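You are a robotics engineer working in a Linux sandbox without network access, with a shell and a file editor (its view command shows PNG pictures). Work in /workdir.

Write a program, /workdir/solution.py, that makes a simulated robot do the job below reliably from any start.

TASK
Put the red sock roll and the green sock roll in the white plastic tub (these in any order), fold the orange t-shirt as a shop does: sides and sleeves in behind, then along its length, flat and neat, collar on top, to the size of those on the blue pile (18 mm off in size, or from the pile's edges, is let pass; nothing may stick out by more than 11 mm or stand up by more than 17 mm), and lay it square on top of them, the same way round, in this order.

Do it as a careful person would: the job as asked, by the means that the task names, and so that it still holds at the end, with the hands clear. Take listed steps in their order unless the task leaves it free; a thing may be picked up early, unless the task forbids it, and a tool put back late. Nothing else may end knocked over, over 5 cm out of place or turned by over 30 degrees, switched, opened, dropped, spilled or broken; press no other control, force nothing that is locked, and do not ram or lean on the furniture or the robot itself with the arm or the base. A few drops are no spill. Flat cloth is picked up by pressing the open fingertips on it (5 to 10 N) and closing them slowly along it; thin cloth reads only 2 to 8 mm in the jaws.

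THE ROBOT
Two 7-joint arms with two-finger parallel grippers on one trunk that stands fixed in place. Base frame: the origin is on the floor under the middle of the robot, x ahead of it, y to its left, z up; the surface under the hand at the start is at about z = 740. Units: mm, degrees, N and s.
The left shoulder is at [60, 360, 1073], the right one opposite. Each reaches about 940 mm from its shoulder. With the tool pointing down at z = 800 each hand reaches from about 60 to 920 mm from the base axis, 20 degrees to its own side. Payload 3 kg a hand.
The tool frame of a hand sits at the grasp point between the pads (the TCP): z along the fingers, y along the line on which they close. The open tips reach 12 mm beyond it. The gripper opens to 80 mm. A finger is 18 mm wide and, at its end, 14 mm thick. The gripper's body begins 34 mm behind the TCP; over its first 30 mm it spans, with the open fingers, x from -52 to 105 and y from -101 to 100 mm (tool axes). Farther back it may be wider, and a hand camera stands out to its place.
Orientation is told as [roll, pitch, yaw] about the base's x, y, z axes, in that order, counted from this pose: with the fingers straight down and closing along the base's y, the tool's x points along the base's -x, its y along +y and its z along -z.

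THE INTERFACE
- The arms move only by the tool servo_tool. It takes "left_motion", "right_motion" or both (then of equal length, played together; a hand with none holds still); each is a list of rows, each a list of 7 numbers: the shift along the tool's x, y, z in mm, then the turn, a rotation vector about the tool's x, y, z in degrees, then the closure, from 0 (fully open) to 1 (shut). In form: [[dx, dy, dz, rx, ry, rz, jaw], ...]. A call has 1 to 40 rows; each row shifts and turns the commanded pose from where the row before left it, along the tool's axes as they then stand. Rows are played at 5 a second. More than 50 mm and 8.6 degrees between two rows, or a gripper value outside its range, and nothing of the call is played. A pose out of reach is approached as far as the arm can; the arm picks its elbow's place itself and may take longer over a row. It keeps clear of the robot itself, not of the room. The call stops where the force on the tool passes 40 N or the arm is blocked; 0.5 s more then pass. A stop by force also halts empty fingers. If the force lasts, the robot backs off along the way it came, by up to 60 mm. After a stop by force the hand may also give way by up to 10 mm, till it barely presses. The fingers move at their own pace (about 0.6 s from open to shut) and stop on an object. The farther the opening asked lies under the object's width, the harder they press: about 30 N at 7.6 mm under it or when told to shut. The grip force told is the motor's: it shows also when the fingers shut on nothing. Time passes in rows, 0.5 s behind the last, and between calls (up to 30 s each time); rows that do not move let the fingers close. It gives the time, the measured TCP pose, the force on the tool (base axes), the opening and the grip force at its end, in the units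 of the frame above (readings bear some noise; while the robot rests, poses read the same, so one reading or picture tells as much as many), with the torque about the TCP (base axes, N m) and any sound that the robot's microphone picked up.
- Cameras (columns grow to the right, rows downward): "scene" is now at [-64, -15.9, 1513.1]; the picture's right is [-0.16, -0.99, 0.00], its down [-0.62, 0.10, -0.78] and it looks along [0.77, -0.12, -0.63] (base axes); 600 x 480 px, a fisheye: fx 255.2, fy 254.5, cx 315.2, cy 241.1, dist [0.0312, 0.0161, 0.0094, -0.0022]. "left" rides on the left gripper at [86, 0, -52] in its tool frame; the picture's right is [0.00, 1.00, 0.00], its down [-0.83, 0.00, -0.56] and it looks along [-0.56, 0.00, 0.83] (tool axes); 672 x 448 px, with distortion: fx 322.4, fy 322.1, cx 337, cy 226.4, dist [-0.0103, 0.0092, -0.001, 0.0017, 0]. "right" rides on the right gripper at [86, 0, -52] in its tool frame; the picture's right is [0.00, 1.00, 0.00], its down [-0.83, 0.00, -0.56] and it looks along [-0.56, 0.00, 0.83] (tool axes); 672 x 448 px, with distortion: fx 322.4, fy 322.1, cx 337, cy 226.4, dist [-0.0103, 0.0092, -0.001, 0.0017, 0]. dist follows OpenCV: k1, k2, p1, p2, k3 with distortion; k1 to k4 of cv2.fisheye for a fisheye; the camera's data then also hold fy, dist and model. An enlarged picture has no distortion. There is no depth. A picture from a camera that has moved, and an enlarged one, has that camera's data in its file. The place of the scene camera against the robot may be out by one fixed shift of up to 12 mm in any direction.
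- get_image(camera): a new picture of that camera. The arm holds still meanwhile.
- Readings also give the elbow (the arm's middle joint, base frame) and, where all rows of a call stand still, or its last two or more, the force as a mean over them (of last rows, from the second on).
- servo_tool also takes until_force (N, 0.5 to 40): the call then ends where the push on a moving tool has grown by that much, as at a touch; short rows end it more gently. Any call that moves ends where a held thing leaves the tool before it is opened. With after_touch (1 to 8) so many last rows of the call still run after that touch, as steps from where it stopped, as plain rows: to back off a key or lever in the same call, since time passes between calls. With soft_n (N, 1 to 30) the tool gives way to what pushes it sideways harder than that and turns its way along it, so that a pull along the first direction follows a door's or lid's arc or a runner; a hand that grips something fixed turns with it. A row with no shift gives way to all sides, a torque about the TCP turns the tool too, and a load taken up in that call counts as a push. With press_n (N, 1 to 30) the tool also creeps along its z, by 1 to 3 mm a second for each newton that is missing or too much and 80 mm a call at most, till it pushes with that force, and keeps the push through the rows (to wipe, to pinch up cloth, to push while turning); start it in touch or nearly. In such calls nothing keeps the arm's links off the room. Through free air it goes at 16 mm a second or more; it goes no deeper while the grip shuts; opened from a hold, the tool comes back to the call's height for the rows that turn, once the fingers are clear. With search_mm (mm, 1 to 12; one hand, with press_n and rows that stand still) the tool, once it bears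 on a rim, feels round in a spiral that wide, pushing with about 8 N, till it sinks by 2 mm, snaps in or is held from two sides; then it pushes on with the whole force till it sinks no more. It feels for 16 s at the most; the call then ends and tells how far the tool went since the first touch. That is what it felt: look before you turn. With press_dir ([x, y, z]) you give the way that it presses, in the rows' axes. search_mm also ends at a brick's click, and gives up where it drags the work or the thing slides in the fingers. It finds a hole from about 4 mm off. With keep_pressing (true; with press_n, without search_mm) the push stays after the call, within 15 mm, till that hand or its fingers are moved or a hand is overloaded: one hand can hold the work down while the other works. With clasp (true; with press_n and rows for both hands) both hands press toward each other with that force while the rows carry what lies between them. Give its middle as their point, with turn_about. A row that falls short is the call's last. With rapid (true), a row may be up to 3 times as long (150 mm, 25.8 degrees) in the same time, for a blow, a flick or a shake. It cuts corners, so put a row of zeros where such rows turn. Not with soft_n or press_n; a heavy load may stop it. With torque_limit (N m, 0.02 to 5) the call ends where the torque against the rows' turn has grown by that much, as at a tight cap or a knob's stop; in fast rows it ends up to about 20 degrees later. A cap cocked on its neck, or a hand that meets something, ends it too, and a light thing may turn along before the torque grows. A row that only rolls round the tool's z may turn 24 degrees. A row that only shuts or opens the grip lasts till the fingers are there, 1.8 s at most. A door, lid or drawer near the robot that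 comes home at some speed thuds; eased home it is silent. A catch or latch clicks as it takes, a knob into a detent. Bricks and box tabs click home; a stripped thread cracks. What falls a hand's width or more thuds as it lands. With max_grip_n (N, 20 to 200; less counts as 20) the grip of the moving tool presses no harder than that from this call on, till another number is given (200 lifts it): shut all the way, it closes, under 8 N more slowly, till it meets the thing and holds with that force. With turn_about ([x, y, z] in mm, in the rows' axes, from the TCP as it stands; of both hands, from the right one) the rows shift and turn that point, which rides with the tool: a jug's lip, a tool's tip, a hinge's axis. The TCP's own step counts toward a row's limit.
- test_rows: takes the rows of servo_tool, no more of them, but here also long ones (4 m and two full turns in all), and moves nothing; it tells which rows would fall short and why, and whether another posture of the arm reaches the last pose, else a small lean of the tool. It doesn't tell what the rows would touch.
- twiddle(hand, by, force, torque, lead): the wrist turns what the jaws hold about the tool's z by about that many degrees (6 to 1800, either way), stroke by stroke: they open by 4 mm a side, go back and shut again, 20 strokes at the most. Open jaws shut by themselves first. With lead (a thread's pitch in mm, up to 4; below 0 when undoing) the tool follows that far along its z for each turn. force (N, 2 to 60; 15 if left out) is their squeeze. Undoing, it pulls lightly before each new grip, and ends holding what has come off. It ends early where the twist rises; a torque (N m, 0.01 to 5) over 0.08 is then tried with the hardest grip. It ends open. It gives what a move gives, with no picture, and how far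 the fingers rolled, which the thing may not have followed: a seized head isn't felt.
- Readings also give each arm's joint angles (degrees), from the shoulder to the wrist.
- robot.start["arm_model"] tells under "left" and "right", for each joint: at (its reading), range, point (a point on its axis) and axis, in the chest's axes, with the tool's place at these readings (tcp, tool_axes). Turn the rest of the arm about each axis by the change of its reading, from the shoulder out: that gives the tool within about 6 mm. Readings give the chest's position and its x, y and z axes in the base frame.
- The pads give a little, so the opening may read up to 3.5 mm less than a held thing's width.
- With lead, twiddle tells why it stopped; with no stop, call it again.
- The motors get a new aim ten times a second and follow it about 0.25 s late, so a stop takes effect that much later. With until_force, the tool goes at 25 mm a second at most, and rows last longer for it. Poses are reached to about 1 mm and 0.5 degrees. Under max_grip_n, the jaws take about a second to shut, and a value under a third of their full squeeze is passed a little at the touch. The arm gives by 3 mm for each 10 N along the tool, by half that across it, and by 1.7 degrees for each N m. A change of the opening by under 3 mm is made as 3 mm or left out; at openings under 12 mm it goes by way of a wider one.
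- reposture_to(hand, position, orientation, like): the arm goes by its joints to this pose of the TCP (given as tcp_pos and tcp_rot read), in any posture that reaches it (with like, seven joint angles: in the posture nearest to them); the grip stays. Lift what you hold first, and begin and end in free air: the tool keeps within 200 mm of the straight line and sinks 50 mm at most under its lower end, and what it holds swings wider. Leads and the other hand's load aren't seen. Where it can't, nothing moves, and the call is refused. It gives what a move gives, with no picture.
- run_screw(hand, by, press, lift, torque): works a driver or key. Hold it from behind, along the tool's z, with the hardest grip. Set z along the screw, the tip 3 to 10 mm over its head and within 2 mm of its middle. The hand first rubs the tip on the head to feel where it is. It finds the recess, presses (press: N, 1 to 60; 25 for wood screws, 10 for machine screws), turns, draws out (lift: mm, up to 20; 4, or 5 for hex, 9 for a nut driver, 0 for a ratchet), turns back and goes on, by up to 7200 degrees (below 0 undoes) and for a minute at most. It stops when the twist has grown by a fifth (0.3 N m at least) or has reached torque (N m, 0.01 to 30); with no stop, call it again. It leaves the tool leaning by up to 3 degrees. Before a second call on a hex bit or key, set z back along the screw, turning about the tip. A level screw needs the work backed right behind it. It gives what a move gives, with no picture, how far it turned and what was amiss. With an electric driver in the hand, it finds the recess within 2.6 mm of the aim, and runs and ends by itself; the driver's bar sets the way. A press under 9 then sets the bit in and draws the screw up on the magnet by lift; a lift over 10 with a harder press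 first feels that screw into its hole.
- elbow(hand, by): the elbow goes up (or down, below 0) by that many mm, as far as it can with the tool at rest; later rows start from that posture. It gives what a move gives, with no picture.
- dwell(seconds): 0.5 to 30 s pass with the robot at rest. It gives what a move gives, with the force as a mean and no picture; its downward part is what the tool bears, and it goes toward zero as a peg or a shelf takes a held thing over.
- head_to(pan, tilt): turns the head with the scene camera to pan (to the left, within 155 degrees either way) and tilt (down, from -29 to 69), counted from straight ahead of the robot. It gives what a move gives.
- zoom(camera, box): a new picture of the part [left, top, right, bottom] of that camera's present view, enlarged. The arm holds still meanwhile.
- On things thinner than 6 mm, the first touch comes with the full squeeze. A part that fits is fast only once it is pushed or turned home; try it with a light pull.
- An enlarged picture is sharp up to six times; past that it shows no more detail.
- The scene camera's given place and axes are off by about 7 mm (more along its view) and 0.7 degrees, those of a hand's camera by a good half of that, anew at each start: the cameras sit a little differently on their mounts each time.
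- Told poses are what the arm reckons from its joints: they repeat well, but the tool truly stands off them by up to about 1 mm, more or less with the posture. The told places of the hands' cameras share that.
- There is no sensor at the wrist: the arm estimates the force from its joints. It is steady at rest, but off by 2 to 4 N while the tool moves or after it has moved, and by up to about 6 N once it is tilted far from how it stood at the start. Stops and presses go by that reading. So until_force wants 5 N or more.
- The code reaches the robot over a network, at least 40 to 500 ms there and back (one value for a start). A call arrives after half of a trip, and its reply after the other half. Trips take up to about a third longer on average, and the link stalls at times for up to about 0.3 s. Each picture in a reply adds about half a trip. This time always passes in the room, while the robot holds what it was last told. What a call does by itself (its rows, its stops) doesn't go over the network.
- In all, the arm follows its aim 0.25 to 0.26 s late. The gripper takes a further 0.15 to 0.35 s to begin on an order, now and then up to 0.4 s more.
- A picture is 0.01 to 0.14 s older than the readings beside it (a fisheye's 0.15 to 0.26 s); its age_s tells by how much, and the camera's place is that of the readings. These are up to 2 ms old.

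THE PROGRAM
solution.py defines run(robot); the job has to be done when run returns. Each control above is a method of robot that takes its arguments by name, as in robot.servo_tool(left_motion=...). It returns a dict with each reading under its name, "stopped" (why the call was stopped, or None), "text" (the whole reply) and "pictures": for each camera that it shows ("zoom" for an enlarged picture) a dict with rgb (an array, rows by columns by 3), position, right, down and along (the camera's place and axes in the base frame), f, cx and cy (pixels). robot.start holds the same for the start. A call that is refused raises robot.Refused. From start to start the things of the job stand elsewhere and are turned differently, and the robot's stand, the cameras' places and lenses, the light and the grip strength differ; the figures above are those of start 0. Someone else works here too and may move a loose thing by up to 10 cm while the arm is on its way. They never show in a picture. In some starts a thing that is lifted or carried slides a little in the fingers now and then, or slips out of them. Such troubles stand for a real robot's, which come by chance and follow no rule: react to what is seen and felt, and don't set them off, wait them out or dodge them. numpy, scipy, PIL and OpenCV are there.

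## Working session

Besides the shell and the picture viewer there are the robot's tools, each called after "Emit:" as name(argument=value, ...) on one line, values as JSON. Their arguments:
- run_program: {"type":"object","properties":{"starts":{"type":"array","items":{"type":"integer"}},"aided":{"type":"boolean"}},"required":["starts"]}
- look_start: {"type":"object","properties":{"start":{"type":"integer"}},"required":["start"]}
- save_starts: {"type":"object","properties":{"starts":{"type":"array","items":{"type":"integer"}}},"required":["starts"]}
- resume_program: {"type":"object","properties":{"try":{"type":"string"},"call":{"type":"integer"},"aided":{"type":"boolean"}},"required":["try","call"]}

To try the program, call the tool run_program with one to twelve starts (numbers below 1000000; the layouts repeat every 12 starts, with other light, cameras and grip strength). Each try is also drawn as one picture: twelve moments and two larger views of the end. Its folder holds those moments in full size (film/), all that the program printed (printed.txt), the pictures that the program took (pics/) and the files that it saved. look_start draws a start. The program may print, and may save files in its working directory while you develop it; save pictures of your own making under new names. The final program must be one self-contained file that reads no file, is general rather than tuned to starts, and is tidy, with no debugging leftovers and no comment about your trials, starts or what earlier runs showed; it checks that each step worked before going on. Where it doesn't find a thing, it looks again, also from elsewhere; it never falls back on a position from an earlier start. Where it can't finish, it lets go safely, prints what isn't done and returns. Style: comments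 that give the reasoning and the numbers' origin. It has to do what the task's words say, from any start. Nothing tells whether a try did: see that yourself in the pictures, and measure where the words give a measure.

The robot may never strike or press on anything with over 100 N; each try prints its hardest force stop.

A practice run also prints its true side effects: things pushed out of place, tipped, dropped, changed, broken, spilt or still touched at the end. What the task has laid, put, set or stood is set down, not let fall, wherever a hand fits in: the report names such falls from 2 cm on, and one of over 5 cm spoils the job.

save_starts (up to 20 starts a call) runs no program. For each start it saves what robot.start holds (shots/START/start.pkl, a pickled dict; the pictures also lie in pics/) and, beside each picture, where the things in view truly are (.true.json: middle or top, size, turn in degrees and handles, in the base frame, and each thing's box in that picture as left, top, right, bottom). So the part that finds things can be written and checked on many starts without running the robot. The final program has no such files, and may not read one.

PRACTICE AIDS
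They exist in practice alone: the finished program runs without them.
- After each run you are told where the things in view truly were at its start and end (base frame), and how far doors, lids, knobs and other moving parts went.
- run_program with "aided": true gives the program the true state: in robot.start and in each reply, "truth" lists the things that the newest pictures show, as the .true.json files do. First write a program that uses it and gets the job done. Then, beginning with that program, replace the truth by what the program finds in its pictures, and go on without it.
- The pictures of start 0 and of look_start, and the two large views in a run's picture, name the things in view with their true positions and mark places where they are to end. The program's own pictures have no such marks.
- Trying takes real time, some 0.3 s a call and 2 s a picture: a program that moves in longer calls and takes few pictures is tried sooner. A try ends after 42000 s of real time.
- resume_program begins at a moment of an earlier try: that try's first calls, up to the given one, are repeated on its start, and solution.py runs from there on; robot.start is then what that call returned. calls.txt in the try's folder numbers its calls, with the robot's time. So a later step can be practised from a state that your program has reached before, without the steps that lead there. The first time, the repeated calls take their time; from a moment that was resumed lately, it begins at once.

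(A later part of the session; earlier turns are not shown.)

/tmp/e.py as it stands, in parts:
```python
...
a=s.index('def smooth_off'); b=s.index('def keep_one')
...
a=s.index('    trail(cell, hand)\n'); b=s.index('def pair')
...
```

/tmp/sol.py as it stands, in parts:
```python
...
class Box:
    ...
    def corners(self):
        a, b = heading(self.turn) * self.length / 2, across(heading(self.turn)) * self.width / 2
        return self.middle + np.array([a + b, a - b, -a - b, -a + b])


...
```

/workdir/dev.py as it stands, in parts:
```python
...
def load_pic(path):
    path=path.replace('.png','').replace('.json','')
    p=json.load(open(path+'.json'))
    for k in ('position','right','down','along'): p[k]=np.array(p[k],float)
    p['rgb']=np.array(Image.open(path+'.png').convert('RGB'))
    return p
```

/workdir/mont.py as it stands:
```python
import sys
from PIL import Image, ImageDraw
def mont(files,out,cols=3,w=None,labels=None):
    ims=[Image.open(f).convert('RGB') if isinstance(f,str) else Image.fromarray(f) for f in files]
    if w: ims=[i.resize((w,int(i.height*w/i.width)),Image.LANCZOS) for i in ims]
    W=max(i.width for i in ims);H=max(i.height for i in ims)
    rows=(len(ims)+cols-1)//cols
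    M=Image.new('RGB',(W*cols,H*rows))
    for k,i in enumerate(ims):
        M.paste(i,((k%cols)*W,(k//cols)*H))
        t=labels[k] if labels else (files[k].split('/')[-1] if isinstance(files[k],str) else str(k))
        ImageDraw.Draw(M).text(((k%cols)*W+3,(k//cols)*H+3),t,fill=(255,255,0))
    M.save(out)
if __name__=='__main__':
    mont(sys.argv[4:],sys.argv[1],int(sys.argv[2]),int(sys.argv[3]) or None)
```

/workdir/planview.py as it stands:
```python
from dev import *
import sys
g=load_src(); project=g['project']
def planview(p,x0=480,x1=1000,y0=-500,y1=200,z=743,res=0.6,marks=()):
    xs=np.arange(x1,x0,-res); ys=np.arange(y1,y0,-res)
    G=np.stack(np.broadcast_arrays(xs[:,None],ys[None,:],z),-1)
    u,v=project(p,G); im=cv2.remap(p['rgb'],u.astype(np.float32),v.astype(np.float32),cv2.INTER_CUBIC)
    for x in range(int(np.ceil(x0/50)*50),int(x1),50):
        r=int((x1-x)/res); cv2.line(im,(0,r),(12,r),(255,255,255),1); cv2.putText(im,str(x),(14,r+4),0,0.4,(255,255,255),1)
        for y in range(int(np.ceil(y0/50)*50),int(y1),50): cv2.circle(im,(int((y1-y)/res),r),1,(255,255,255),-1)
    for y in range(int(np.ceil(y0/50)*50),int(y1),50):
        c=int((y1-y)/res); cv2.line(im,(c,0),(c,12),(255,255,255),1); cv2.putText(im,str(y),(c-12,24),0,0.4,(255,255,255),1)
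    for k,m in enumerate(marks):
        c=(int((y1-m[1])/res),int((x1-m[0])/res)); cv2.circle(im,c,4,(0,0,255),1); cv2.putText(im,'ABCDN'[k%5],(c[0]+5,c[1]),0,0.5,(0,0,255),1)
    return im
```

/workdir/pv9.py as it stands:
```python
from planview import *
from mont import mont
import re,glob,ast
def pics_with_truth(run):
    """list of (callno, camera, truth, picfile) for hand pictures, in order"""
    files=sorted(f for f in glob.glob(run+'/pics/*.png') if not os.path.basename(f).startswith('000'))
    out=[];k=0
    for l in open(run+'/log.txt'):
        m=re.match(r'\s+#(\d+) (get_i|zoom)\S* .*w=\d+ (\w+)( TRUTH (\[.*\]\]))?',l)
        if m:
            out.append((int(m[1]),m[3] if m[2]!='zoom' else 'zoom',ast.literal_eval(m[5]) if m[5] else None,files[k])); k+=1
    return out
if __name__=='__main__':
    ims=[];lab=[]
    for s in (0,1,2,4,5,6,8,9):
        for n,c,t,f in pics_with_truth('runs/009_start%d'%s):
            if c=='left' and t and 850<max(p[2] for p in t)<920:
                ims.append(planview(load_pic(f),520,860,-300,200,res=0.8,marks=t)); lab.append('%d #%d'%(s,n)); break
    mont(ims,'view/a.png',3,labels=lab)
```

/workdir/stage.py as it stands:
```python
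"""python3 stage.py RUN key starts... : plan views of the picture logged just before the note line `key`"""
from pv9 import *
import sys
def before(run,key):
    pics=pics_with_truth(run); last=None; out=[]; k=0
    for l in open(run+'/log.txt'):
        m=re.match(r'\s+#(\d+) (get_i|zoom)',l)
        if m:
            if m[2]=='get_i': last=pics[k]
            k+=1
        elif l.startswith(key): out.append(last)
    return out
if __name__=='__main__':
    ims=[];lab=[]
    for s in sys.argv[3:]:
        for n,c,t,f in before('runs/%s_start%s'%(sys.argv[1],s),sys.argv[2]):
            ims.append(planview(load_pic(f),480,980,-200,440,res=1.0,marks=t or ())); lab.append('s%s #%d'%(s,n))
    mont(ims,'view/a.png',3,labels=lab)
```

Emit:
run_program(starts=[0,1,2,3,4,5,6,7,8,9,10,11], aided=true)

```text
start 0: the program ran to its end; ended at 367 s after 146 calls; force stops 0; side effects: none; picture: runs/013_start0/film.png
truly, at the start (base frame, mm): red sock roll middle [627.0, -194.0, 762.0], turned -79.0 degrees; tub top [941.0, -318.0, 744.0], turned -84.0 degrees; green sock roll middle [760.0, -197.0, 762.0], turned -99.0 degrees; orange t-shirt middle [735.0, 362.0, 769.0], its own corners (two of the hem, then the upper outer ends) [[723.0, 277.0, 746.0], [768.0, 355.0, 758.0], [633.0, 356.0, 745.0], [806.0, 336.0, 745.0]], the middle of its top edge [659.0, 440.0, 747.0], 19% lying open; folded blue t-shirt middle [698.0, -389.0, 771.0], turned -75.0 degrees; grey laundry basket middle [733.0, 370.0, 770.0], turned -99.0 degrees; folded blue t-shirt middle [705.0, -393.0, 750.0], turned -77.0 degrees
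truly, at the end (base frame, mm): red sock roll middle [936.0, -359.0, 766.0], turned 6.0 degrees; tub top [940.0, -318.0, 744.0], turned -83.0 degrees; green sock roll middle [927.0, -285.0, 766.0], turned 8.0 degrees; orange t-shirt middle [690.0, -403.0, 787.0], its own corners (two of the hem, then the upper outer ends) [[777.0, -260.0, 770.0], [801.0, -488.0, 742.0], [733.0, -422.0, 786.0], [745.0, -303.0, 789.0]], the middle of its top edge [811.0, -399.0, 786.0], 34% lying open; folded blue t-shirt middle [690.0, -392.0, 771.0], turned -77.0 degrees; folded blue t-shirt middle [696.0, -390.0, 750.0], turned -79.0 degrees; grey laundry basket middle [739.0, 369.0, 770.0], turned -99.0 degrees

start 1: the program ran to its end; ended at 291 s after 209 calls; force stops 0; side effects: none; picture: runs/013_start1/film.png
truly, at the start (base frame, mm): red sock roll middle [669.0, -173.0, 762.0], turned -75.0 degrees; tub top [917.0, -275.0, 744.0], turned -90.0 degrees; green sock roll middle [767.0, -191.0, 762.0], turned -98.0 degrees; orange t-shirt middle [742.0, 318.0, 769.0], its own corners (two of the hem, then the upper outer ends) [[737.0, 233.0, 746.0], [774.0, 314.0, 758.0], [641.0, 304.0, 745.0], [814.0, 297.0, 745.0]], the middle of its top edge [660.0, 390.0, 747.0], 19% lying open; folded blue t-shirt middle [685.0, -374.0, 771.0], turned -83.0 degrees; grey laundry basket middle [739.0, 326.0, 770.0], turned -94.0 degrees; folded blue t-shirt middle [692.0, -378.0, 750.0], turned -86.0 degrees
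truly, at the end (base frame, mm): red sock roll middle [721.0, -98.0, 765.0], turned -91.0 degrees; tub top [917.0, -275.0, 744.0], turned -90.0 degrees; green sock roll middle [767.0, -191.0, 762.0], turned -98.0 degrees; orange t-shirt middle [742.0, 318.0, 769.0], its own corners (two of the hem, then the upper outer ends) [[737.0, 233.0, 746.0], [774.0, 314.0, 758.0], [641.0, 304.0, 745.0], [814.0, 297.0, 745.0]], the middle of its top edge [660.0, 390.0, 747.0], 19% lying open; folded blue t-shirt middle [685.0, -374.0, 771.0], turned -83.0 degrees; white plastic tub middle [917.0, -275.0, 762.0], turned -90.0 degrees; folded blue t-shirt middle [692.0, -378.0, 750.0], turned -86.0 degrees; grey laundry basket middle [739.0, 326.0, 770.0], turned -94.0 degrees

start 2: the program ran to its end; ended at 351 s after 136 calls; force stops 1, the hardest at 40 N; side effects: none; picture: runs/013_start2/film.png
truly, at the start (base frame, mm): red sock roll middle [624.0, -332.0, 762.0], turned -104.0 degrees; tub top [936.0, -455.0, 744.0], turned -86.0 degrees; green sock roll middle [750.0, -349.0, 762.0], turned -94.0 degrees; orange t-shirt middle [712.0, 191.0, 769.0], its own corners (two of the hem, then the upper outer ends) [[716.0, 105.0, 746.0], [744.0, 190.0, 758.0], [613.0, 165.0, 745.0], [785.0, 178.0, 745.0]], the middle of its top edge [622.0, 253.0, 747.0], 19% lying open; grey laundry basket middle [708.0, 198.0, 770.0], turned -88.0 degrees; folded blue t-shirt middle [683.0, -526.0, 771.0], turned -97.0 degrees; folded blue t-shirt middle [689.0, -532.0, 750.0], turned -100.0 degrees
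truly, at the end (base frame, mm): red sock roll middle [929.0, -492.0, 766.0], turned 5.0 degrees; tub top [935.0, -454.0, 744.0], turned -86.0 degrees; green sock roll middle [924.0, -420.0, 766.0], turned 4.0 degrees; orange t-shirt middle [679.0, -530.0, 789.0], its own corners (two of the hem, then the upper outer ends) [[807.0, -423.0, 742.0], [766.0, -644.0, 782.0], [742.0, -554.0, 787.0], [750.0, -480.0, 791.0]], the middle of its top edge [795.0, -552.0, 783.0], 33% lying open; folded blue t-shirt middle [681.0, -526.0, 771.0], turned -98.0 degrees; grey laundry basket middle [713.0, 212.0, 770.0], turned -88.0 degrees; folded blue t-shirt middle [687.0, -530.0, 750.0], turned -101.0 degrees

start 3: the program ran to its end; ended at 330 s after 137 calls; force stops 0; side effects: none; picture: runs/013_start3/film.png
truly, at the start (base frame, mm): red sock roll middle [621.0, -221.0, 762.0], turned -62.0 degrees; tub top [927.0, -335.0, 744.0], turned -83.0 degrees; green sock roll middle [744.0, -229.0, 762.0], turned -93.0 degrees; orange t-shirt middle [711.0, 285.0, 769.0], its own corners (two of the hem, then the upper outer ends) [[713.0, 199.0, 746.0], [744.0, 283.0, 758.0], [612.0, 262.0, 745.0], [785.0, 270.0, 745.0]], the middle of its top edge [624.0, 350.0, 747.0], 19% lying open; grey laundry basket middle [708.0, 292.0, 770.0], turned -90.0 degrees; folded blue t-shirt middle [693.0, -427.0, 771.0], turned -89.0 degrees; folded blue t-shirt middle [699.0, -432.0, 750.0], turned -92.0 degrees
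truly, at the end (base frame, mm): red sock roll middle [921.0, -373.0, 766.0], turned 9.0 degrees; tub top [927.0, -337.0, 744.0], turned -83.0 degrees; green sock roll middle [912.0, -299.0, 766.0], turned 9.0 degrees; orange t-shirt middle [688.0, -432.0, 788.0], its own corners (two of the hem, then the upper outer ends) [[790.0, -319.0, 782.0], [752.0, -543.0, 766.0], [777.0, -504.0, 793.0], [751.0, -381.0, 786.0]], the middle of its top edge [808.0, -428.0, 785.0], 35% lying open; folded blue t-shirt middle [685.0, -433.0, 771.0], turned -94.0 degrees; grey laundry basket middle [713.0, 293.0, 770.0], turned -89.0 degrees; folded blue t-shirt middle [693.0, -430.0, 750.0], turned -94.0 degrees

start 4: the program ran to its end; ended at 348 s after 139 calls; force stops 2, the hardest at 40 N; side effects: none; picture: runs/013_start4/film.png
truly, at the start (base frame, mm): red sock roll middle [613.0, -292.0, 762.0], turned -109.0 degrees; tub top [947.0, -403.0, 744.0], turned -96.0 degrees; green sock roll middle [747.0, -297.0, 762.0], turned -94.0 degrees; orange t-shirt middle [723.0, 261.0, 769.0], its own corners (two of the hem, then the upper outer ends) [[707.0, 177.0, 746.0], [755.0, 253.0, 758.0], [621.0, 259.0, 745.0], [792.0, 232.0, 745.0]], the middle of its top edge [650.0, 342.0, 747.0], 19% lying open; folded blue t-shirt middle [678.0, -482.0, 771.0], turned -95.0 degrees; folded blue t-shirt middle [684.0, -488.0, 750.0], turned -98.0 degrees; grey laundry basket middle [721.0, 269.0, 770.0], turned -101.0 degrees
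truly, at the end (base frame, mm): red sock roll middle [940.0, -368.0, 766.0], turned -6.0 degrees; tub top [947.0, -404.0, 744.0], turned -96.0 degrees; green sock roll middle [934.0, -439.0, 766.0], turned -6.0 degrees; orange t-shirt middle [676.0, -489.0, 785.0], its own corners (two of the hem, then the upper outer ends) [[810.0, -370.0, 769.0], [764.0, -618.0, 742.0], [747.0, -545.0, 787.0], [759.0, -449.0, 787.0]], the middle of its top edge [789.0, -502.0, 789.0], 34% lying open; folded blue t-shirt middle [677.0, -483.0, 771.0], turned -96.0 degrees; folded blue t-shirt middle [684.0, -482.0, 750.0], turned -96.0 degrees; grey laundry basket middle [725.0, 264.0, 770.0], turned -101.0 degrees

start 5: the program ran to its end; ended at 336 s after 136 calls; force stops 1, the hardest at 40 N; side effects: none; picture: runs/013_start5/film.png
truly, at the start (base frame, mm): red sock roll middle [625.0, -230.0, 762.0], turned -109.0 degrees; tub top [920.0, -368.0, 744.0], turned -102.0 degrees; green sock roll middle [771.0, -240.0, 762.0], turned -78.0 degrees; orange t-shirt middle [737.0, 255.0, 769.0], its own corners (two of the hem, then the upper outer ends) [[726.0, 170.0, 746.0], [769.0, 248.0, 758.0], [635.0, 247.0, 745.0], [807.0, 229.0, 745.0]], the middle of its top edge [660.0, 332.0, 747.0], 19% lying open; grey laundry basket middle [734.0, 263.0, 770.0], turned -98.0 degrees; folded blue t-shirt middle [683.0, -414.0, 771.0], turned -87.0 degrees; folded blue t-shirt middle [690.0, -419.0, 750.0], turned -90.0 degrees
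truly, at the end (base frame, mm): red sock roll middle [921.0, -319.0, 766.0], turned -6.0 degrees; tub top [919.0, -370.0, 744.0], turned -102.0 degrees; green sock roll middle [903.0, -403.0, 766.0], turned -12.0 degrees; orange t-shirt middle [682.0, -418.0, 791.0], its own corners (two of the hem, then the upper outer ends) [[793.0, -343.0, 789.0], [802.0, -514.0, 775.0], [745.0, -434.0, 790.0], [728.0, -412.0, 787.0]], the middle of its top edge [799.0, -406.0, 785.0], 31% lying open; folded blue t-shirt middle [687.0, -408.0, 771.0], turned -85.0 degrees; folded blue t-shirt middle [695.0, -408.0, 750.0], turned -87.0 degrees; grey laundry basket middle [738.0, 258.0, 770.0], turned -98.0 degrees; white plastic tub middle [919.0, -370.0, 762.0], turned -102.0 degrees

start 6: the program ran to its end; ended at 346 s after 126 calls; force stops 1, the hardest at 40 N; side effects: none; picture: runs/013_start6/film.png
truly, at the start (base frame, mm): red sock roll middle [637.0, -39.0, 762.0], turned -91.0 degrees; tub top [935.0, -177.0, 744.0], turned -83.0 degrees; green sock roll middle [760.0, -32.0, 762.0], turned -113.0 degrees; orange t-shirt middle [716.0, 459.0, 769.0], its own corners (two of the hem, then the upper outer ends) [[712.0, 373.0, 746.0], [749.0, 455.0, 758.0], [615.0, 442.0, 745.0], [788.0, 439.0, 745.0]], the middle of its top edge [633.0, 529.0, 747.0], 19% lying open; folded blue t-shirt middle [699.0, -215.0, 771.0], turned -89.0 degrees; folded blue t-shirt middle [705.0, -220.0, 750.0], turned -91.0 degrees; grey laundry basket middle [713.0, 466.0, 770.0], turned -93.0 degrees
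truly, at the end (base frame, mm): red sock roll middle [923.0, -140.0, 766.0], turned 8.0 degrees; tub top [935.0, -177.0, 744.0], turned -83.0 degrees; green sock roll middle [938.0, -214.0, 766.0], turned 4.0 degrees; orange t-shirt middle [697.0, -225.0, 788.0], its own corners (two of the hem, then the upper outer ends) [[806.0, -137.0, 799.0], [808.0, -340.0, 745.0], [791.0, -316.0, 786.0], [746.0, -191.0, 786.0]], the middle of its top edge [810.0, -219.0, 790.0], 34% lying open; folded blue t-shirt middle [699.0, -215.0, 771.0], turned -89.0 degrees; grey laundry basket middle [718.0, 470.0, 770.0], turned -93.0 degrees; folded blue t-shirt middle [705.0, -220.0, 750.0], turned -91.0 degrees

start 7: the program ran to its end; ended at 350 s after 138 calls; force stops 0; side effects: none; picture: runs/013_start7/film.png
truly, at the start (base frame, mm): red sock roll middle [656.0, -175.0, 762.0], turned -72.0 degrees; tub top [940.0, -283.0, 744.0], turned -90.0 degrees; green sock roll middle [746.0, -181.0, 762.0], turned -96.0 degrees; orange t-shirt middle [736.0, 309.0, 769.0], its own corners (two of the hem, then the upper outer ends) [[728.0, 224.0, 746.0], [769.0, 304.0, 758.0], [635.0, 298.0, 745.0], [808.0, 286.0, 745.0]], the middle of its top edge [657.0, 384.0, 747.0], 19% lying open; grey laundry basket middle [734.0, 317.0, 770.0], turned -96.0 degrees; folded blue t-shirt middle [698.0, -394.0, 771.0], turned -82.0 degrees; folded blue t-shirt middle [705.0, -399.0, 750.0], turned -85.0 degrees
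truly, at the end (base frame, mm): red sock roll middle [930.0, -248.0, 766.0], turned 1.0 degrees; tub top [940.0, -284.0, 744.0], turned -89.0 degrees; green sock roll middle [931.0, -323.0, 767.0], turned -1.0 degrees; orange t-shirt middle [691.0, -406.0, 787.0], its own corners (two of the hem, then the upper outer ends) [[791.0, -274.0, 742.0], [803.0, -508.0, 765.0], [772.0, -422.0, 789.0], [754.0, -337.0, 787.0]], the middle of its top edge [811.0, -401.0, 783.0], 34% lying open; folded blue t-shirt middle [692.0, -400.0, 771.0], turned -84.0 degrees; folded blue t-shirt middle [700.0, -397.0, 750.0], turned -85.0 degrees; grey laundry basket middle [739.0, 316.0, 770.0], turned -96.0 degrees

start 8: the program ran to its end; ended at 359 s after 163 calls; force stops 0; side effects: none; picture: runs/013_start8/film.png
truly, at the start (base frame, mm): red sock roll middle [635.0, -121.0, 762.0], turned -111.0 degrees; tub top [943.0, -264.0, 744.0], turned -96.0 degrees; green sock roll middle [737.0, -150.0, 762.0], turned -106.0 degrees; orange t-shirt middle [738.0, 391.0, 769.0], its own corners (two of the hem, then the upper outer ends) [[744.0, 305.0, 746.0], [771.0, 391.0, 758.0], [640.0, 363.0, 745.0], [813.0, 379.0, 745.0]], the middle of its top edge [648.0, 452.0, 747.0], 19% lying open; folded blue t-shirt middle [699.0, -315.0, 771.0], turned -89.0 degrees; folded blue t-shirt middle [705.0, -320.0, 750.0], turned -91.0 degrees; grey laundry basket middle [735.0, 398.0, 770.0], turned -87.0 degrees
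truly, at the end (base frame, mm): red sock roll middle [939.0, -227.0, 766.0], turned -5.0 degrees; tub top [943.0, -264.0, 744.0], turned -95.0 degrees; green sock roll middle [929.0, -298.0, 766.0], turned -6.0 degrees; orange t-shirt middle [697.0, -322.0, 788.0], its own corners (two of the hem, then the upper outer ends) [[796.0, -205.0, 752.0], [728.0, -384.0, 791.0], [778.0, -427.0, 773.0], [771.0, -261.0, 787.0]], the middle of its top edge [823.0, -327.0, 784.0], 37% lying open; grey laundry basket middle [740.0, 404.0, 770.0], turned -87.0 degrees; folded blue t-shirt middle [679.0, -321.0, 771.0], turned -97.0 degrees; folded blue t-shirt middle [685.0, -324.0, 750.0], turned -99.0 degrees

start 9: the program ran to its end; ended at 222 s after 90 calls; force stops 0; side effects: none; picture: runs/013_start9/film.png
truly, at the start (base frame, mm): red sock roll middle [640.0, -228.0, 762.0], turned -105.0 degrees; tub top [937.0, -328.0, 744.0], turned -93.0 degrees; green sock roll middle [754.0, -268.0, 762.0], turned -98.0 degrees; orange t-shirt middle [724.0, 301.0, 769.0], its own corners (two of the hem, then the upper outer ends) [[732.0, 216.0, 746.0], [756.0, 302.0, 758.0], [626.0, 271.0, 745.0], [798.0, 292.0, 745.0]], the middle of its top edge [631.0, 360.0, 747.0], 19% lying open; grey laundry basket middle [720.0, 309.0, 770.0], turned -85.0 degrees; folded blue t-shirt middle [698.0, -431.0, 771.0], turned -88.0 degrees; folded blue t-shirt middle [705.0, -437.0, 750.0], turned -90.0 degrees
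truly, at the end (base frame, mm): red sock roll middle [927.0, -292.0, 766.0], turned -2.0 degrees; tub top [936.0, -330.0, 744.0], turned -92.0 degrees; green sock roll middle [928.0, -366.0, 766.0], turned -1.0 degrees; orange t-shirt middle [765.0, 88.0, 747.0], its own corners (two of the hem, then the upper outer ends) [[849.0, 351.0, 742.0], [876.0, 35.0, 742.0], [505.0, 17.0, 717.0], [723.0, 25.0, 748.0]], the middle of its top edge [754.0, -108.0, 742.0], 55% lying open; folded blue t-shirt middle [698.0, -431.0, 771.0], turned -88.0 degrees; folded blue t-shirt middle [705.0, -437.0, 750.0], turned -90.0 degrees

start 10: the program ran to its end; ended at 356 s after 137 calls; force stops 0; side effects: none; picture: runs/013_start10/film.png
truly, at the start (base frame, mm): red sock roll middle [655.0, -141.0, 762.0], turned -112.0 degrees; tub top [909.0, -249.0, 744.0], turned -92.0 degrees; green sock roll middle [777.0, -132.0, 762.0], turned -106.0 degrees; orange t-shirt middle [724.0, 407.0, 769.0], its own corners (two of the hem, then the upper outer ends) [[737.0, 322.0, 746.0], [756.0, 410.0, 758.0], [628.0, 370.0, 745.0], [799.0, 402.0, 745.0]], the middle of its top edge [628.0, 458.0, 747.0], 19% lying open; grey laundry basket middle [719.0, 414.0, 770.0], turned -81.0 degrees
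truly, at the end (base frame, mm): red sock roll middle [899.0, -203.0, 766.0], turned 0.0 degrees; tub top [906.0, -249.0, 744.0], turned -92.0 degrees; green sock roll middle [897.0, -284.0, 766.0], turned -5.0 degrees; orange t-shirt middle [679.0, -343.0, 788.0], its own corners (two of the hem, then the upper outer ends) [[791.0, -243.0, 799.0], [772.0, -459.0, 756.0], [771.0, -419.0, 788.0], [755.0, -254.0, 798.0]], the middle of its top edge [795.0, -343.0, 785.0], 35% lying open; folded blue t-shirt middle [676.0, -337.0, 771.0], turned -92.0 degrees; grey laundry basket middle [724.0, 418.0, 770.0], turned -81.0 degrees; folded blue t-shirt middle [683.0, -335.0, 750.0], turned -94.0 degrees; white plastic tub middle [906.0, -249.0, 762.0], turned -92.0 degrees

start 11: the program ran to its end; ended at 378 s after 137 calls; force stops 0; side effects: none; picture: runs/013_start11/film.png
truly, at the start (base frame, mm): red sock roll middle [615.0, -332.0, 762.0], turned -116.0 degrees; tub top [941.0, -440.0, 744.0], turned -83.0 degrees; green sock roll middle [757.0, -322.0, 762.0], turned -107.0 degrees; orange t-shirt middle [723.0, 219.0, 769.0], its own corners (two of the hem, then the upper outer ends) [[718.0, 133.0, 746.0], [755.0, 215.0, 758.0], [622.0, 203.0, 745.0], [795.0, 199.0, 745.0]], the middle of its top edge [640.0, 290.0, 747.0], 19% lying open; grey laundry basket middle [720.0, 227.0, 770.0], turned -94.0 degrees; folded blue t-shirt middle [681.0, -510.0, 771.0], turned -89.0 degrees; folded blue t-shirt middle [688.0, -515.0, 750.0], turned -91.0 degrees
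truly, at the end (base frame, mm): red sock roll middle [940.0, -479.0, 766.0], turned 12.0 degrees; tub top [940.0, -438.0, 744.0], turned -84.0 degrees; green sock roll middle [926.0, -402.0, 766.0], turned 6.0 degrees; orange t-shirt middle [676.0, -512.0, 790.0], its own corners (two of the hem, then the upper outer ends) [[793.0, -399.0, 749.0], [775.0, -625.0, 781.0], [713.0, -530.0, 790.0], [758.0, -420.0, 790.0]], the middle of its top edge [796.0, -535.0, 785.0], 34% lying open; folded blue t-shirt middle [679.0, -513.0, 771.0], turned -91.0 degrees; folded blue t-shirt middle [686.0, -512.0, 750.0], turned -94.0 degrees; grey laundry basket middle [725.0, 227.0, 770.0], turned -94.0 degrees
```

```bash
cd /workdir; for s in 0 1 2 3 4 5 6 7 8 9 10 11; do echo == $s $(grep -o "w=[0-9]*" runs/013_start$s/log.txt | tail -1); grep -vE "^  #|^back|^basket" runs/013_start$s/log.txt | cut -c1-150 | uniq -c | cut -c6-; done
cat > packet.py <<'E'
"""python3 packet.py RUN starts... : plan of the packet on the pile"""
from stage import *
import json
def fixed(run,f,n):
    p=load_pic(f); st=[json.loads(l) for l in open(run+'/state.jsonl')][-1]; hand=re.search('left|right',os.path.basename(f))[0]
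    R=np.stack([p['right'],p['down'],p['along']],1)@np.linalg.inv(np.array([[0,1,0],[-.829,0,-.559],[-.559,0,.829]]).T)
    return g['remounted'](dict(p,tool=R),np.array(st['errors'][hand]))
def line(run,n): return [l for l in open(run+'/log.txt') if l.startswith('  #%d '%n)][0]
if __name__=='__main__':
    ims=[];lab=[]
    for s in sys.argv[2:]:
        run='runs/%s_start%s'%(sys.argv[1],s)
        for n,c,t,f in before(run,'packet'):
            l=line(run,n); m=re.search(r'BLUE (\[.*?\]) (\S+)',l); c0=ast.literal_eval(m[1]) if m else [668,-250]
            im=planview(fixed(run,f,n),c0[0]-150,c0[0]+170,c0[1]-160,c0[1]+160,z=792,res=0.7,marks=t or ())
            if m:
                b=g['Box'](c0,float(m[2]),215,244,0).corners(); cv2.polylines(im,[np.c_[(c0[1]+160-b[:,1])/0.7,(c0[0]+170-b[:,0])/0.7].astype(np.int32)],True,(255,0,0),1)
            tz=re.search(r'top (\d+)',l); ims.append(im); lab.append('s%s top %s'%(s,tz[1] if tz else ''))
    mont(ims,'view/a.png',4,labels=lab)
E
python3 packet.py 013 0 2 3 4 5 6 7 8 10 11
```

```text
== 0 w=5704
 1 variant 0 35.0 25.0 25.0 40.0
 1 sleeve [[621.8 -97.5] 40.0 m0.8] [[550.9 228.3] -15.4 m4.3]
 1 spread [[ 764.8 -117.5] 86.4 m0.9] [[ 739.1 -136. ] 76.4 m1.9] 422.461 0.066
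 1 near fold [[ 658.1 -117.7] 89.4 m1.5] [ -84.  -102.4] [179.2 167.2] 0.088
 1 strip [678.6 129.9] -88.386 492.08 241.004 [-111.3 -104.4] [112.7 113.3] [224.  217.7] -1.276
 1 packet [ 674.8 -247.3] 86.8201675415039 262.9302062988281 249.617431640625 pile [ 670.  -243.8] 0.0
== 1 w=1024
 1 variant 1 22.0 25.0 25.0 40.0
 6 socks: the red sock roll was not found
 1 TROUBLE the sock rolls are not both in the tub
== 2 w=5967
 1 variant 2 35.0 16.0 25.0 40.0
 1 sleeve [[619.8 -96.9] 41.2 m1.5] [[539.9 221.9] -13.1 m4.6]
 1 spread [[ 754.4 -125.8] 86.1 m1.3] [[ 733.9 -138.5] 78.0 m1.2] 425.932 0.066
 1 near fold [[ 658. -130.] 88.4 m1.2] [ -98.7 -108.6] [177.1 162. ] 0.08
 1 strip [674.9 116.4] 89.563 499.268 221.913 [-106.  -109.9] [101.1 106.6] [207.2 216.4] 0.586
 1 packet [ 669.2 -259.7] -86.38611936569214 263.0210876464844 245.07260131835938 pile [ 663.9 -258.4] 3.012787342071533
== 3 w=5666
 1 variant 3 22.0 16.0 25.0 40.0
 1 sleeve [[615.5 -89.1] 41.4 m1.8] [[532.3 230.2] -12.3 m5.0]
 1 spread [[ 743.2 -105.8] 78.1 m1.2] [[ 731.  -111.2] 72.0 m0.9] 429.863 0.083
 1 near fold [[ 642.6 -122.2] 87.6 m1.3] [ -89.4 -123.6] [174.4 160.7] 0.09
 1 strip [659.  120.7] -88.647 493.906 227.724 [-110.5 -103.6] [109.2 104.7] [219.7 208.4] 0.575
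 1 packet [ 671.3 -253.1] -81.86989688873291 267.9378356933594 255.84632873535156 pile [ 665.6 -250.7] 1.023030161857605
== 4 w=5744
 1 variant 4 35.0 25.0 40.0 40.0
 1 sleeve [[620.8 -93.2] 40.0 m1.1] [[546.5 221.5] -13.4 m4.5]
 1 spread [[ 751.  -120.2] 83.8 m1.0] [[ 723.  -133.5] 74.1 m0.8] 425.439 0.066
 1 near fold [[ 655.1 -123.3] 88.5 m1.2] [-100.9 -112.7] [179.1 166.3] 0.093
 1 strip [670.3 121.6] -89.561 494.652 223.608 [-109.6 -108.8] [101.5 111.3] [211. 220.] -1.611
 1 packet [ 673.8 -256.5] -90.0 268.5 246.0 pile [ 670.8 -254.2] 0.0
== 5 w=5880
 1 variant 5 22.0 25.0 40.0 40.0
 1 sleeve [[614.6 -94.5] 40.8 m1.4] [[536.5 226.2] -13.4 m4.7]
 1 spread [[ 751.1 -117.6] 84.1 m0.7] [[ 730.3 -128.4] 75.6 m0.8] 427.875 0.085
 1 near fold [[ 645.6 -121.5] 88.6 m1.3] [-102.1 -115.6] [174.1 165.1] 0.092
 1 strip [658.9 124.9] -89.119 495.657 222.458 [-107.5 -106.5] [108.9 107.6] [216.4 214.1] -2.707
 1 packet [ 666.2 -246. ] -90.0 247.5 243.0 pile [ 663.8 -249.7] 2.862405300140381
== 6 w=5557
 1 variant 6 35.0 16.0 40.0 40.0
 1 sleeve [[601.2  -5.2] 36.9 m2.5] [[676.1 286.7] -106.5 m4.7]
 1 spread [[764.3 -83.1] 85.3 m1.2] [[750.  -93.3] 80.0 m1.2] 424.631 0.071
 1 near fold [[656.7 -92. ] 88.9 m1.3] [ -98.6 -106.4] [180.5 170.8] 0.088
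 1 strip [671.7 153.1] -89.534 491.618 220.627 [-108.2 -102.9] [106.4 109.4] [214.6 212.3] -0.099
 1 packet [ 699.4 -224.5] -88.36342287063599 281.0287780761719 242.81581115722656 pile [ 696.2 -215.2] 0.0
== 7 w=5969
 1 variant 7 22.0 16.0 40.0 40.0
 1 sleeve [[612.5 -92.5] 41.0 m1.5] [[532.8 222.2] -12.5 m4.9]
 1 spread [[ 754.9 -113.8] 86.9 m1.1] [[ 732.  -128.1] 77.3 m1.2] 426.675 0.065
 1 near fold [[ 640.4 -118.3] 87.5 m1.4] [ -82.5 -114.9] [177.8 155.6] 0.082
 1 strip [664.  127.5] -90.0 499.5 241.5 [-102.3 -112.2] [113.1  98.9] [215.4 211.1] -1.373
 1 packet [ 669.1 -247.9] -87.99044609069824 263.6544189453125 248.1902618408203 pile [ 665.2 -247.2] 1.5911402702331543
== 8 w=5893
 1 variant 8 35.0 25.0 25.0 30.0
 1 sleeve [[615.7 -90. ] 38.6 m0.9] [[554.3 241.4] -17.5 m4.3]
 1 spread [[ 746.9 -118.4] 80.9 m1.0] [[ 719.2 -130.2] 72.7 m0.9] 423.566 0.065
 1 near fold [[ 658.6 -120.8] 88.9 m1.2] [ -93.8 -105.7] [180.9 167.8] 0.086
 1 strip [677.5 127.5] -90.0 493.5 229.5 [-109.7 -109.7] [109.6 111.4] [219.3 221.1] -2.0
 1 packet [ 682.8 -236.2] -90.0 264.0 261.0 pile [ 667.8 -240. ] 0.0
 1 TROUBLE the full pile was not found
== 9 w=3659
 1 variant 9 22.0 25.0 25.0 30.0
 1 sleeve [[620.  -94.7] 42.7 m2.0] [[658.  202.5] -100.1 m5.0]
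 1 spread [[ 755.6 -122.8] 87.5 m0.9] [[1205.9  -21.4] 114.5 m6.5] 509.59 0.079
 1 TROUBLE the shirt does not lie open
== 10 w=5792
 1 variant 10 35.0 16.0 25.0 30.0
 1 sleeve [[ 625.  -103.7] 43.4 m1.7] [[526.2 200.2] -7.8 m4.7]
 1 spread [[ 758.9 -113.5] 89.8 m1.3] [[ 726.4 -146.9] 74.8 m1.6] 415.544 0.058
 1 near fold [[ 656.1 -123.3] 87.8 m1.1] [ -90.3 -116.6] [178.8 164.1] 0.075
 1 strip [677.5 123.8] -90.0 498.0 232.5 [-112.9 -108.1] [110.4 100. ] [223.3 208.1] -1.25
 1 packet [ 670.8 -248.8] -85.91438341140747 278.61541748046875 247.0885772705078 pile [ 665.1 -251. ] 2.1610796451568604
== 11 w=6165
 1 variant 11 22.0 16.0 25.0 30.0
 1 sleeve [[613.5 -85.2] 39.1 m1.4] [[542.7 225.2] -13.2 m4.7]
 1 spread [[ 755.2 -114.4] 85.0 m1.4] [[ 734.8 -124.6] 77.1 m1.4] 427.627 0.074
 1 near fold [[ 641.5 -130.1] 88.4 m1.6] [ -86.5 -111. ] [178.  163.3] 0.087
 1 strip [663.6 115.6] -89.423 494.567 230.213 [-109.5 -111.6] [109.4 108. ] [218.9 219.6] -0.8
 1 packet [ 677.7 -256. ] 89.53038024902344 262.4912109375 249.48345947265625 pile [ 670.1 -258.5] 2.3373055458068848Traceback (most recent call last):
  File "/workdir/packet.py", line 13, in <module>
    for n,c,t,f in before(run,'packet'):
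                   ~~~~~~^^^^^^^^^^^^^^
  File "/workdir/stage.py", line 5, in before
    pics=pics_with_truth(run); last=None; out=[]; k=0
  File "/workdir/pv9.py", line 11, in pics_with_truth
    out.append((int(m[1]),m[3] if m[2]!='zoom' else 'zoom',ast.literal_eval(m[5]) if m[5] else None,files[k])); k+=1
                                                           ~~~~~~~~~~~~~~~~^^^^^^
    node_or_string = parse(node_or_string.lstrip(" \t"), mode='eval')
    return compile(source, filename, mode, flags,
                   _feature_version=feature_version, optimize=optimize)
  File "<unknown>", line 1
    [[728, 10, 769], [716, 137, 755], [654, -57, 745], [766, 0, 741], [644, 61, 749]] top 801 open 0.25 CORNERS [[684, 210, 763], [551, 130, 750], [645, -60, 747], [824, 76, 751]]
                                                                                      ^^^
SyntaxError: invalid syntax
```

View /workdir/view/a.png

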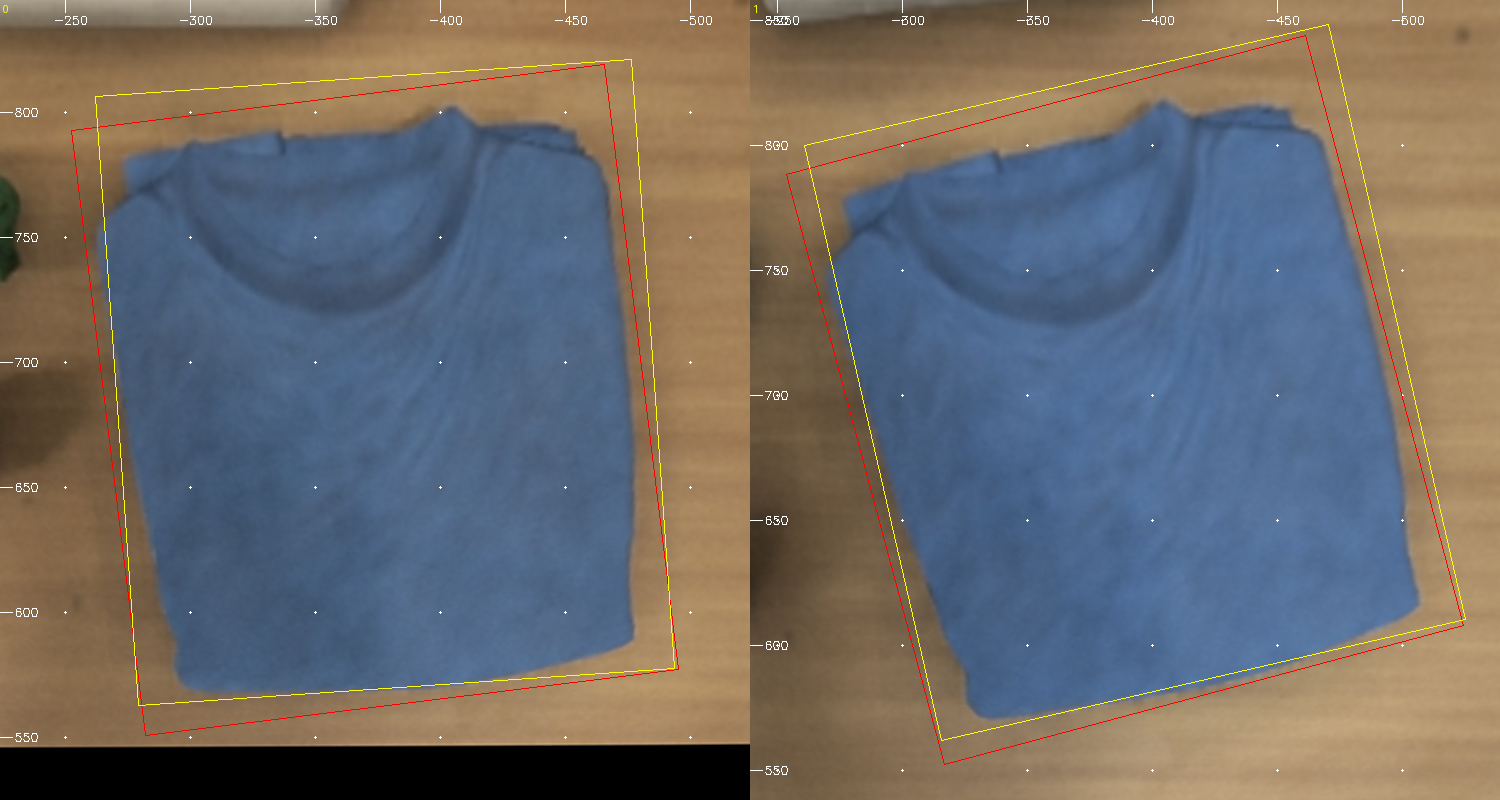

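```bash
cd /workdir; sed -i 's/( TRUTH (\\\[.\*\\\]\\\]))?/(?:.*?( TRUTH (\\[.*?\\]\\])))?/; s/ .\*w=\\d+ (\\w+)/ \\S+ w=\\d+ (\\w+)/' pv9.py; grep -n "re.match" pv9.py; python3 packet.py 013 0 2 3 4 5 6 7 8 10 11
```

```text
9:        m=re.match(r'\s+#(\d+) (get_i|zoom)\S* \S+ w=\d+ (\w+)(?:.*?( TRUTH (\[.*?\]\])))?',l)
```

View /workdir/view/a.png

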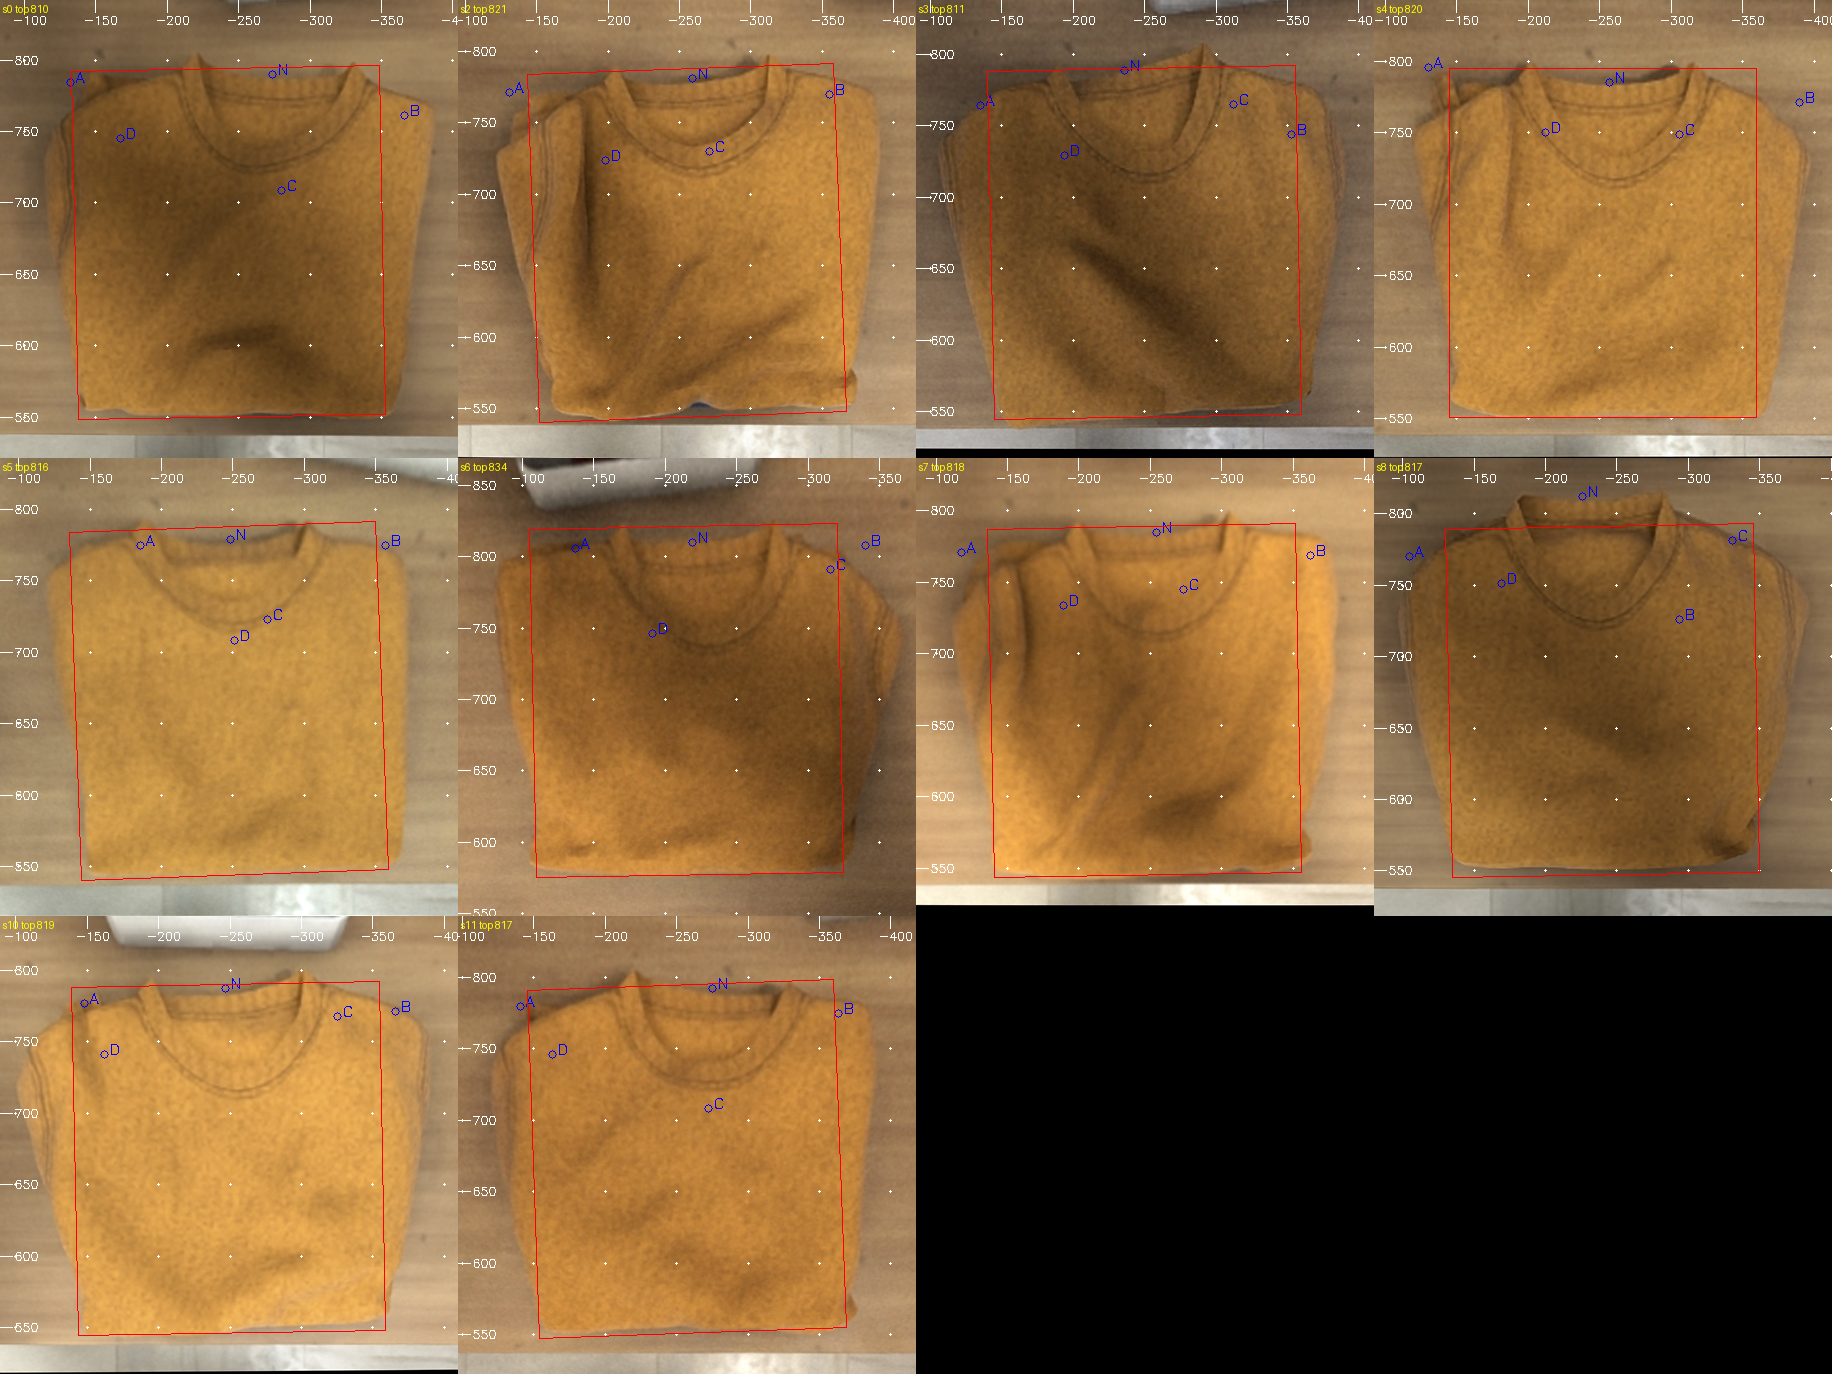

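```bash
cd /workdir; for s in 2 5 4; do grep -A22 "^near fold" runs/013_start$s/log.txt | grep -E "TRUTH" | sed -E 's/ CORNERS.*\]\]//; s/BLUE[^T]*//g' | cut -c1-200; grep -B3 -A3 "^packet" runs/013_start$s/log.txt | head -0; grep -A40 "^strip" runs/013_start$s/log.txt | grep -E "zoom|press" | sed -E 's/ CORNERS.*\]\]//; s/BLUE [^T]*//g' | cut -c1-220; done
cat > /tmp/v.py <<'E'
import sys; sys.path.insert(0,'/workdir')
from pv9 import *
ims=[];lab=[]
for s in (2,5,4):
    z=[x for x in pics_with_truth('runs/013_start%d'%s) if x[1]=='zoom']
    for n,c,t,f in z[-3:]:
        im=Image.open(f).convert('RGB'); ims.append(np.array(im.resize((600,int(im.height*600/im.width))))); lab.append('s%d #%d'%(s,n))
mont(ims,'view/a.png',3,labels=lab)
E
python3 /tmp/v.py
```

```text
  #99 get_i t=252.6(+0.0) w=4764 left TRUTH [[760, 358, 742], [622, 349, 741], [712, -38, 741], [646, -16, 744], [668, -120, 749]] top 766 open 0.56 
  #100 zoom t=252.6(+0.0) w=4767 scene TRUTH [[760, 358, 742], [622, 349, 741], [712, -38, 741], [646, -16, 744], [668, -120, 749]] top 766 open 0.56 
  #102 get_i t=255.8(+0.0) w=4775 right TRUTH [[760, 358, 742], [622, 349, 741], [712, -38, 741], [646, -16, 744], [668, -120, 749]] top 766 open 0.56 
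  #108 get_i t=270.2(+0.0) w=4826 right TRUTH [[760, 358, 742], [622, 349, 741], [712, -38, 741], [646, -16, 744], [668, -120, 749]] top 766 open 0.56 
  #115 zoom t=292.9(+0.0) w=5354 scene TRUTH [[783, -118, 792], [794, -340, 797], [782, -262, 841], [788, -194, 838], [794, -247, 798]] top 1038 open 0.11 
  #113 servo t=286.4(+4.1) w=5086 8r press_n L[765 116 756][  0   0 180] w3.6 F[0 1 8] e[ 373  305 1147] R[587 118 759][  0 -20   0] w4.8 F[ 0 -1 10] e[ 317 -203 1200] 
  #115 zoom t=292.9(+0.0) w=5354 scene TRUTH [[783, -118, 792], [794, -340, 797], [782, -262, 841], [788, -194, 838], [794, -247, 798]] top 1038 open 0.11 
  #98 get_i t=246.6(+0.0) w=4770 left TRUTH [[704, 365, 742], [608, 358, 742], [700, -30, 741], [630, -11, 745], [663, -110, 743]] top 763 open 0.56 
  #99 zoom t=246.6(+0.0) w=4771 scene TRUTH [[704, 365, 742], [608, 358, 742], [700, -30, 741], [630, -11, 745], [663, -110, 743]] top 763 open 0.56 
  #101 get_i t=248.6(+0.0) w=4777 right TRUTH [[704, 365, 742], [608, 358, 742], [700, -30, 741], [630, -11, 745], [663, -110, 743]] top 763 open 0.56 
  #107 get_i t=260.7(+0.0) w=4819 right TRUTH [[704, 365, 742], [608, 358, 742], [700, -30, 741], [630, -11, 745], [663, -110, 743]] top 763 open 0.56 
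  #114 zoom t=281.3(+0.0) w=5245 scene TRUTH [[819, -184, 791], [812, -330, 794], [799, -264, 853], [803, -241, 867], [836, -233, 805]] top 1041 open 0.10 
  #112 servo t=275.5(+2.6) w=4979 8r press_n L[754 123 756][   0    0 -179] w6.8 F[0 0 8] e[ 366  295 1166] R[571 121 757][  0 -20   1] w4.8 F[-1 -2  9] e[ 192  -88 1196] 
  #114 zoom t=281.3(+0.0) w=5245 scene TRUTH [[819, -184, 791], [812, -330, 794], [799, -264, 853], [803, -241, 867], [836, -233, 805]] top 1041 open 0.10 
  #98 get_i t=250.0(+0.0) w=4523 left TRUTH [[733, 368, 742], [616, 359, 742], [706, -29, 741], [636, -18, 747], [670, -112, 742]] top 763 open 0.56 
  #99 zoom t=250.0(+0.0) w=4525 scene TRUTH [[733, 368, 742], [616, 359, 742], [706, -29, 741], [636, -18, 747], [670, -112, 742]] top 763 open 0.56 
  #101 get_i t=253.1(+0.0) w=4535 right TRUTH [[733, 368, 742], [616, 359, 742], [706, -29, 741], [636, -18, 747], [670, -112, 742]] top 763 open 0.56 
  #108 get_i t=268.0(+0.0) w=4584 right TRUTH [[733, 368, 742], [616, 359, 742], [706, -29, 741], [636, -18, 747], [670, -112, 742]] top 763 open 0.56 
  #113 servo t=288.2(+7.1) w=4895 8r press_n L[765 121 756][   0    0 -179] w5.2 F[2 1 8] e[ 373  308 1149] R[581 120 758][  0 -20   0] w4.0 F[ 1 -1  9] e[ 187  -81 1185] 
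  #115 zoom t=294.6(+0.0) w=5167 scene TRUTH [[832, -149, 781], [788, -366, 787], [818, -295, 830], [811, -206, 831], [818, -251, 799]] top 1037 open 0.12 
```

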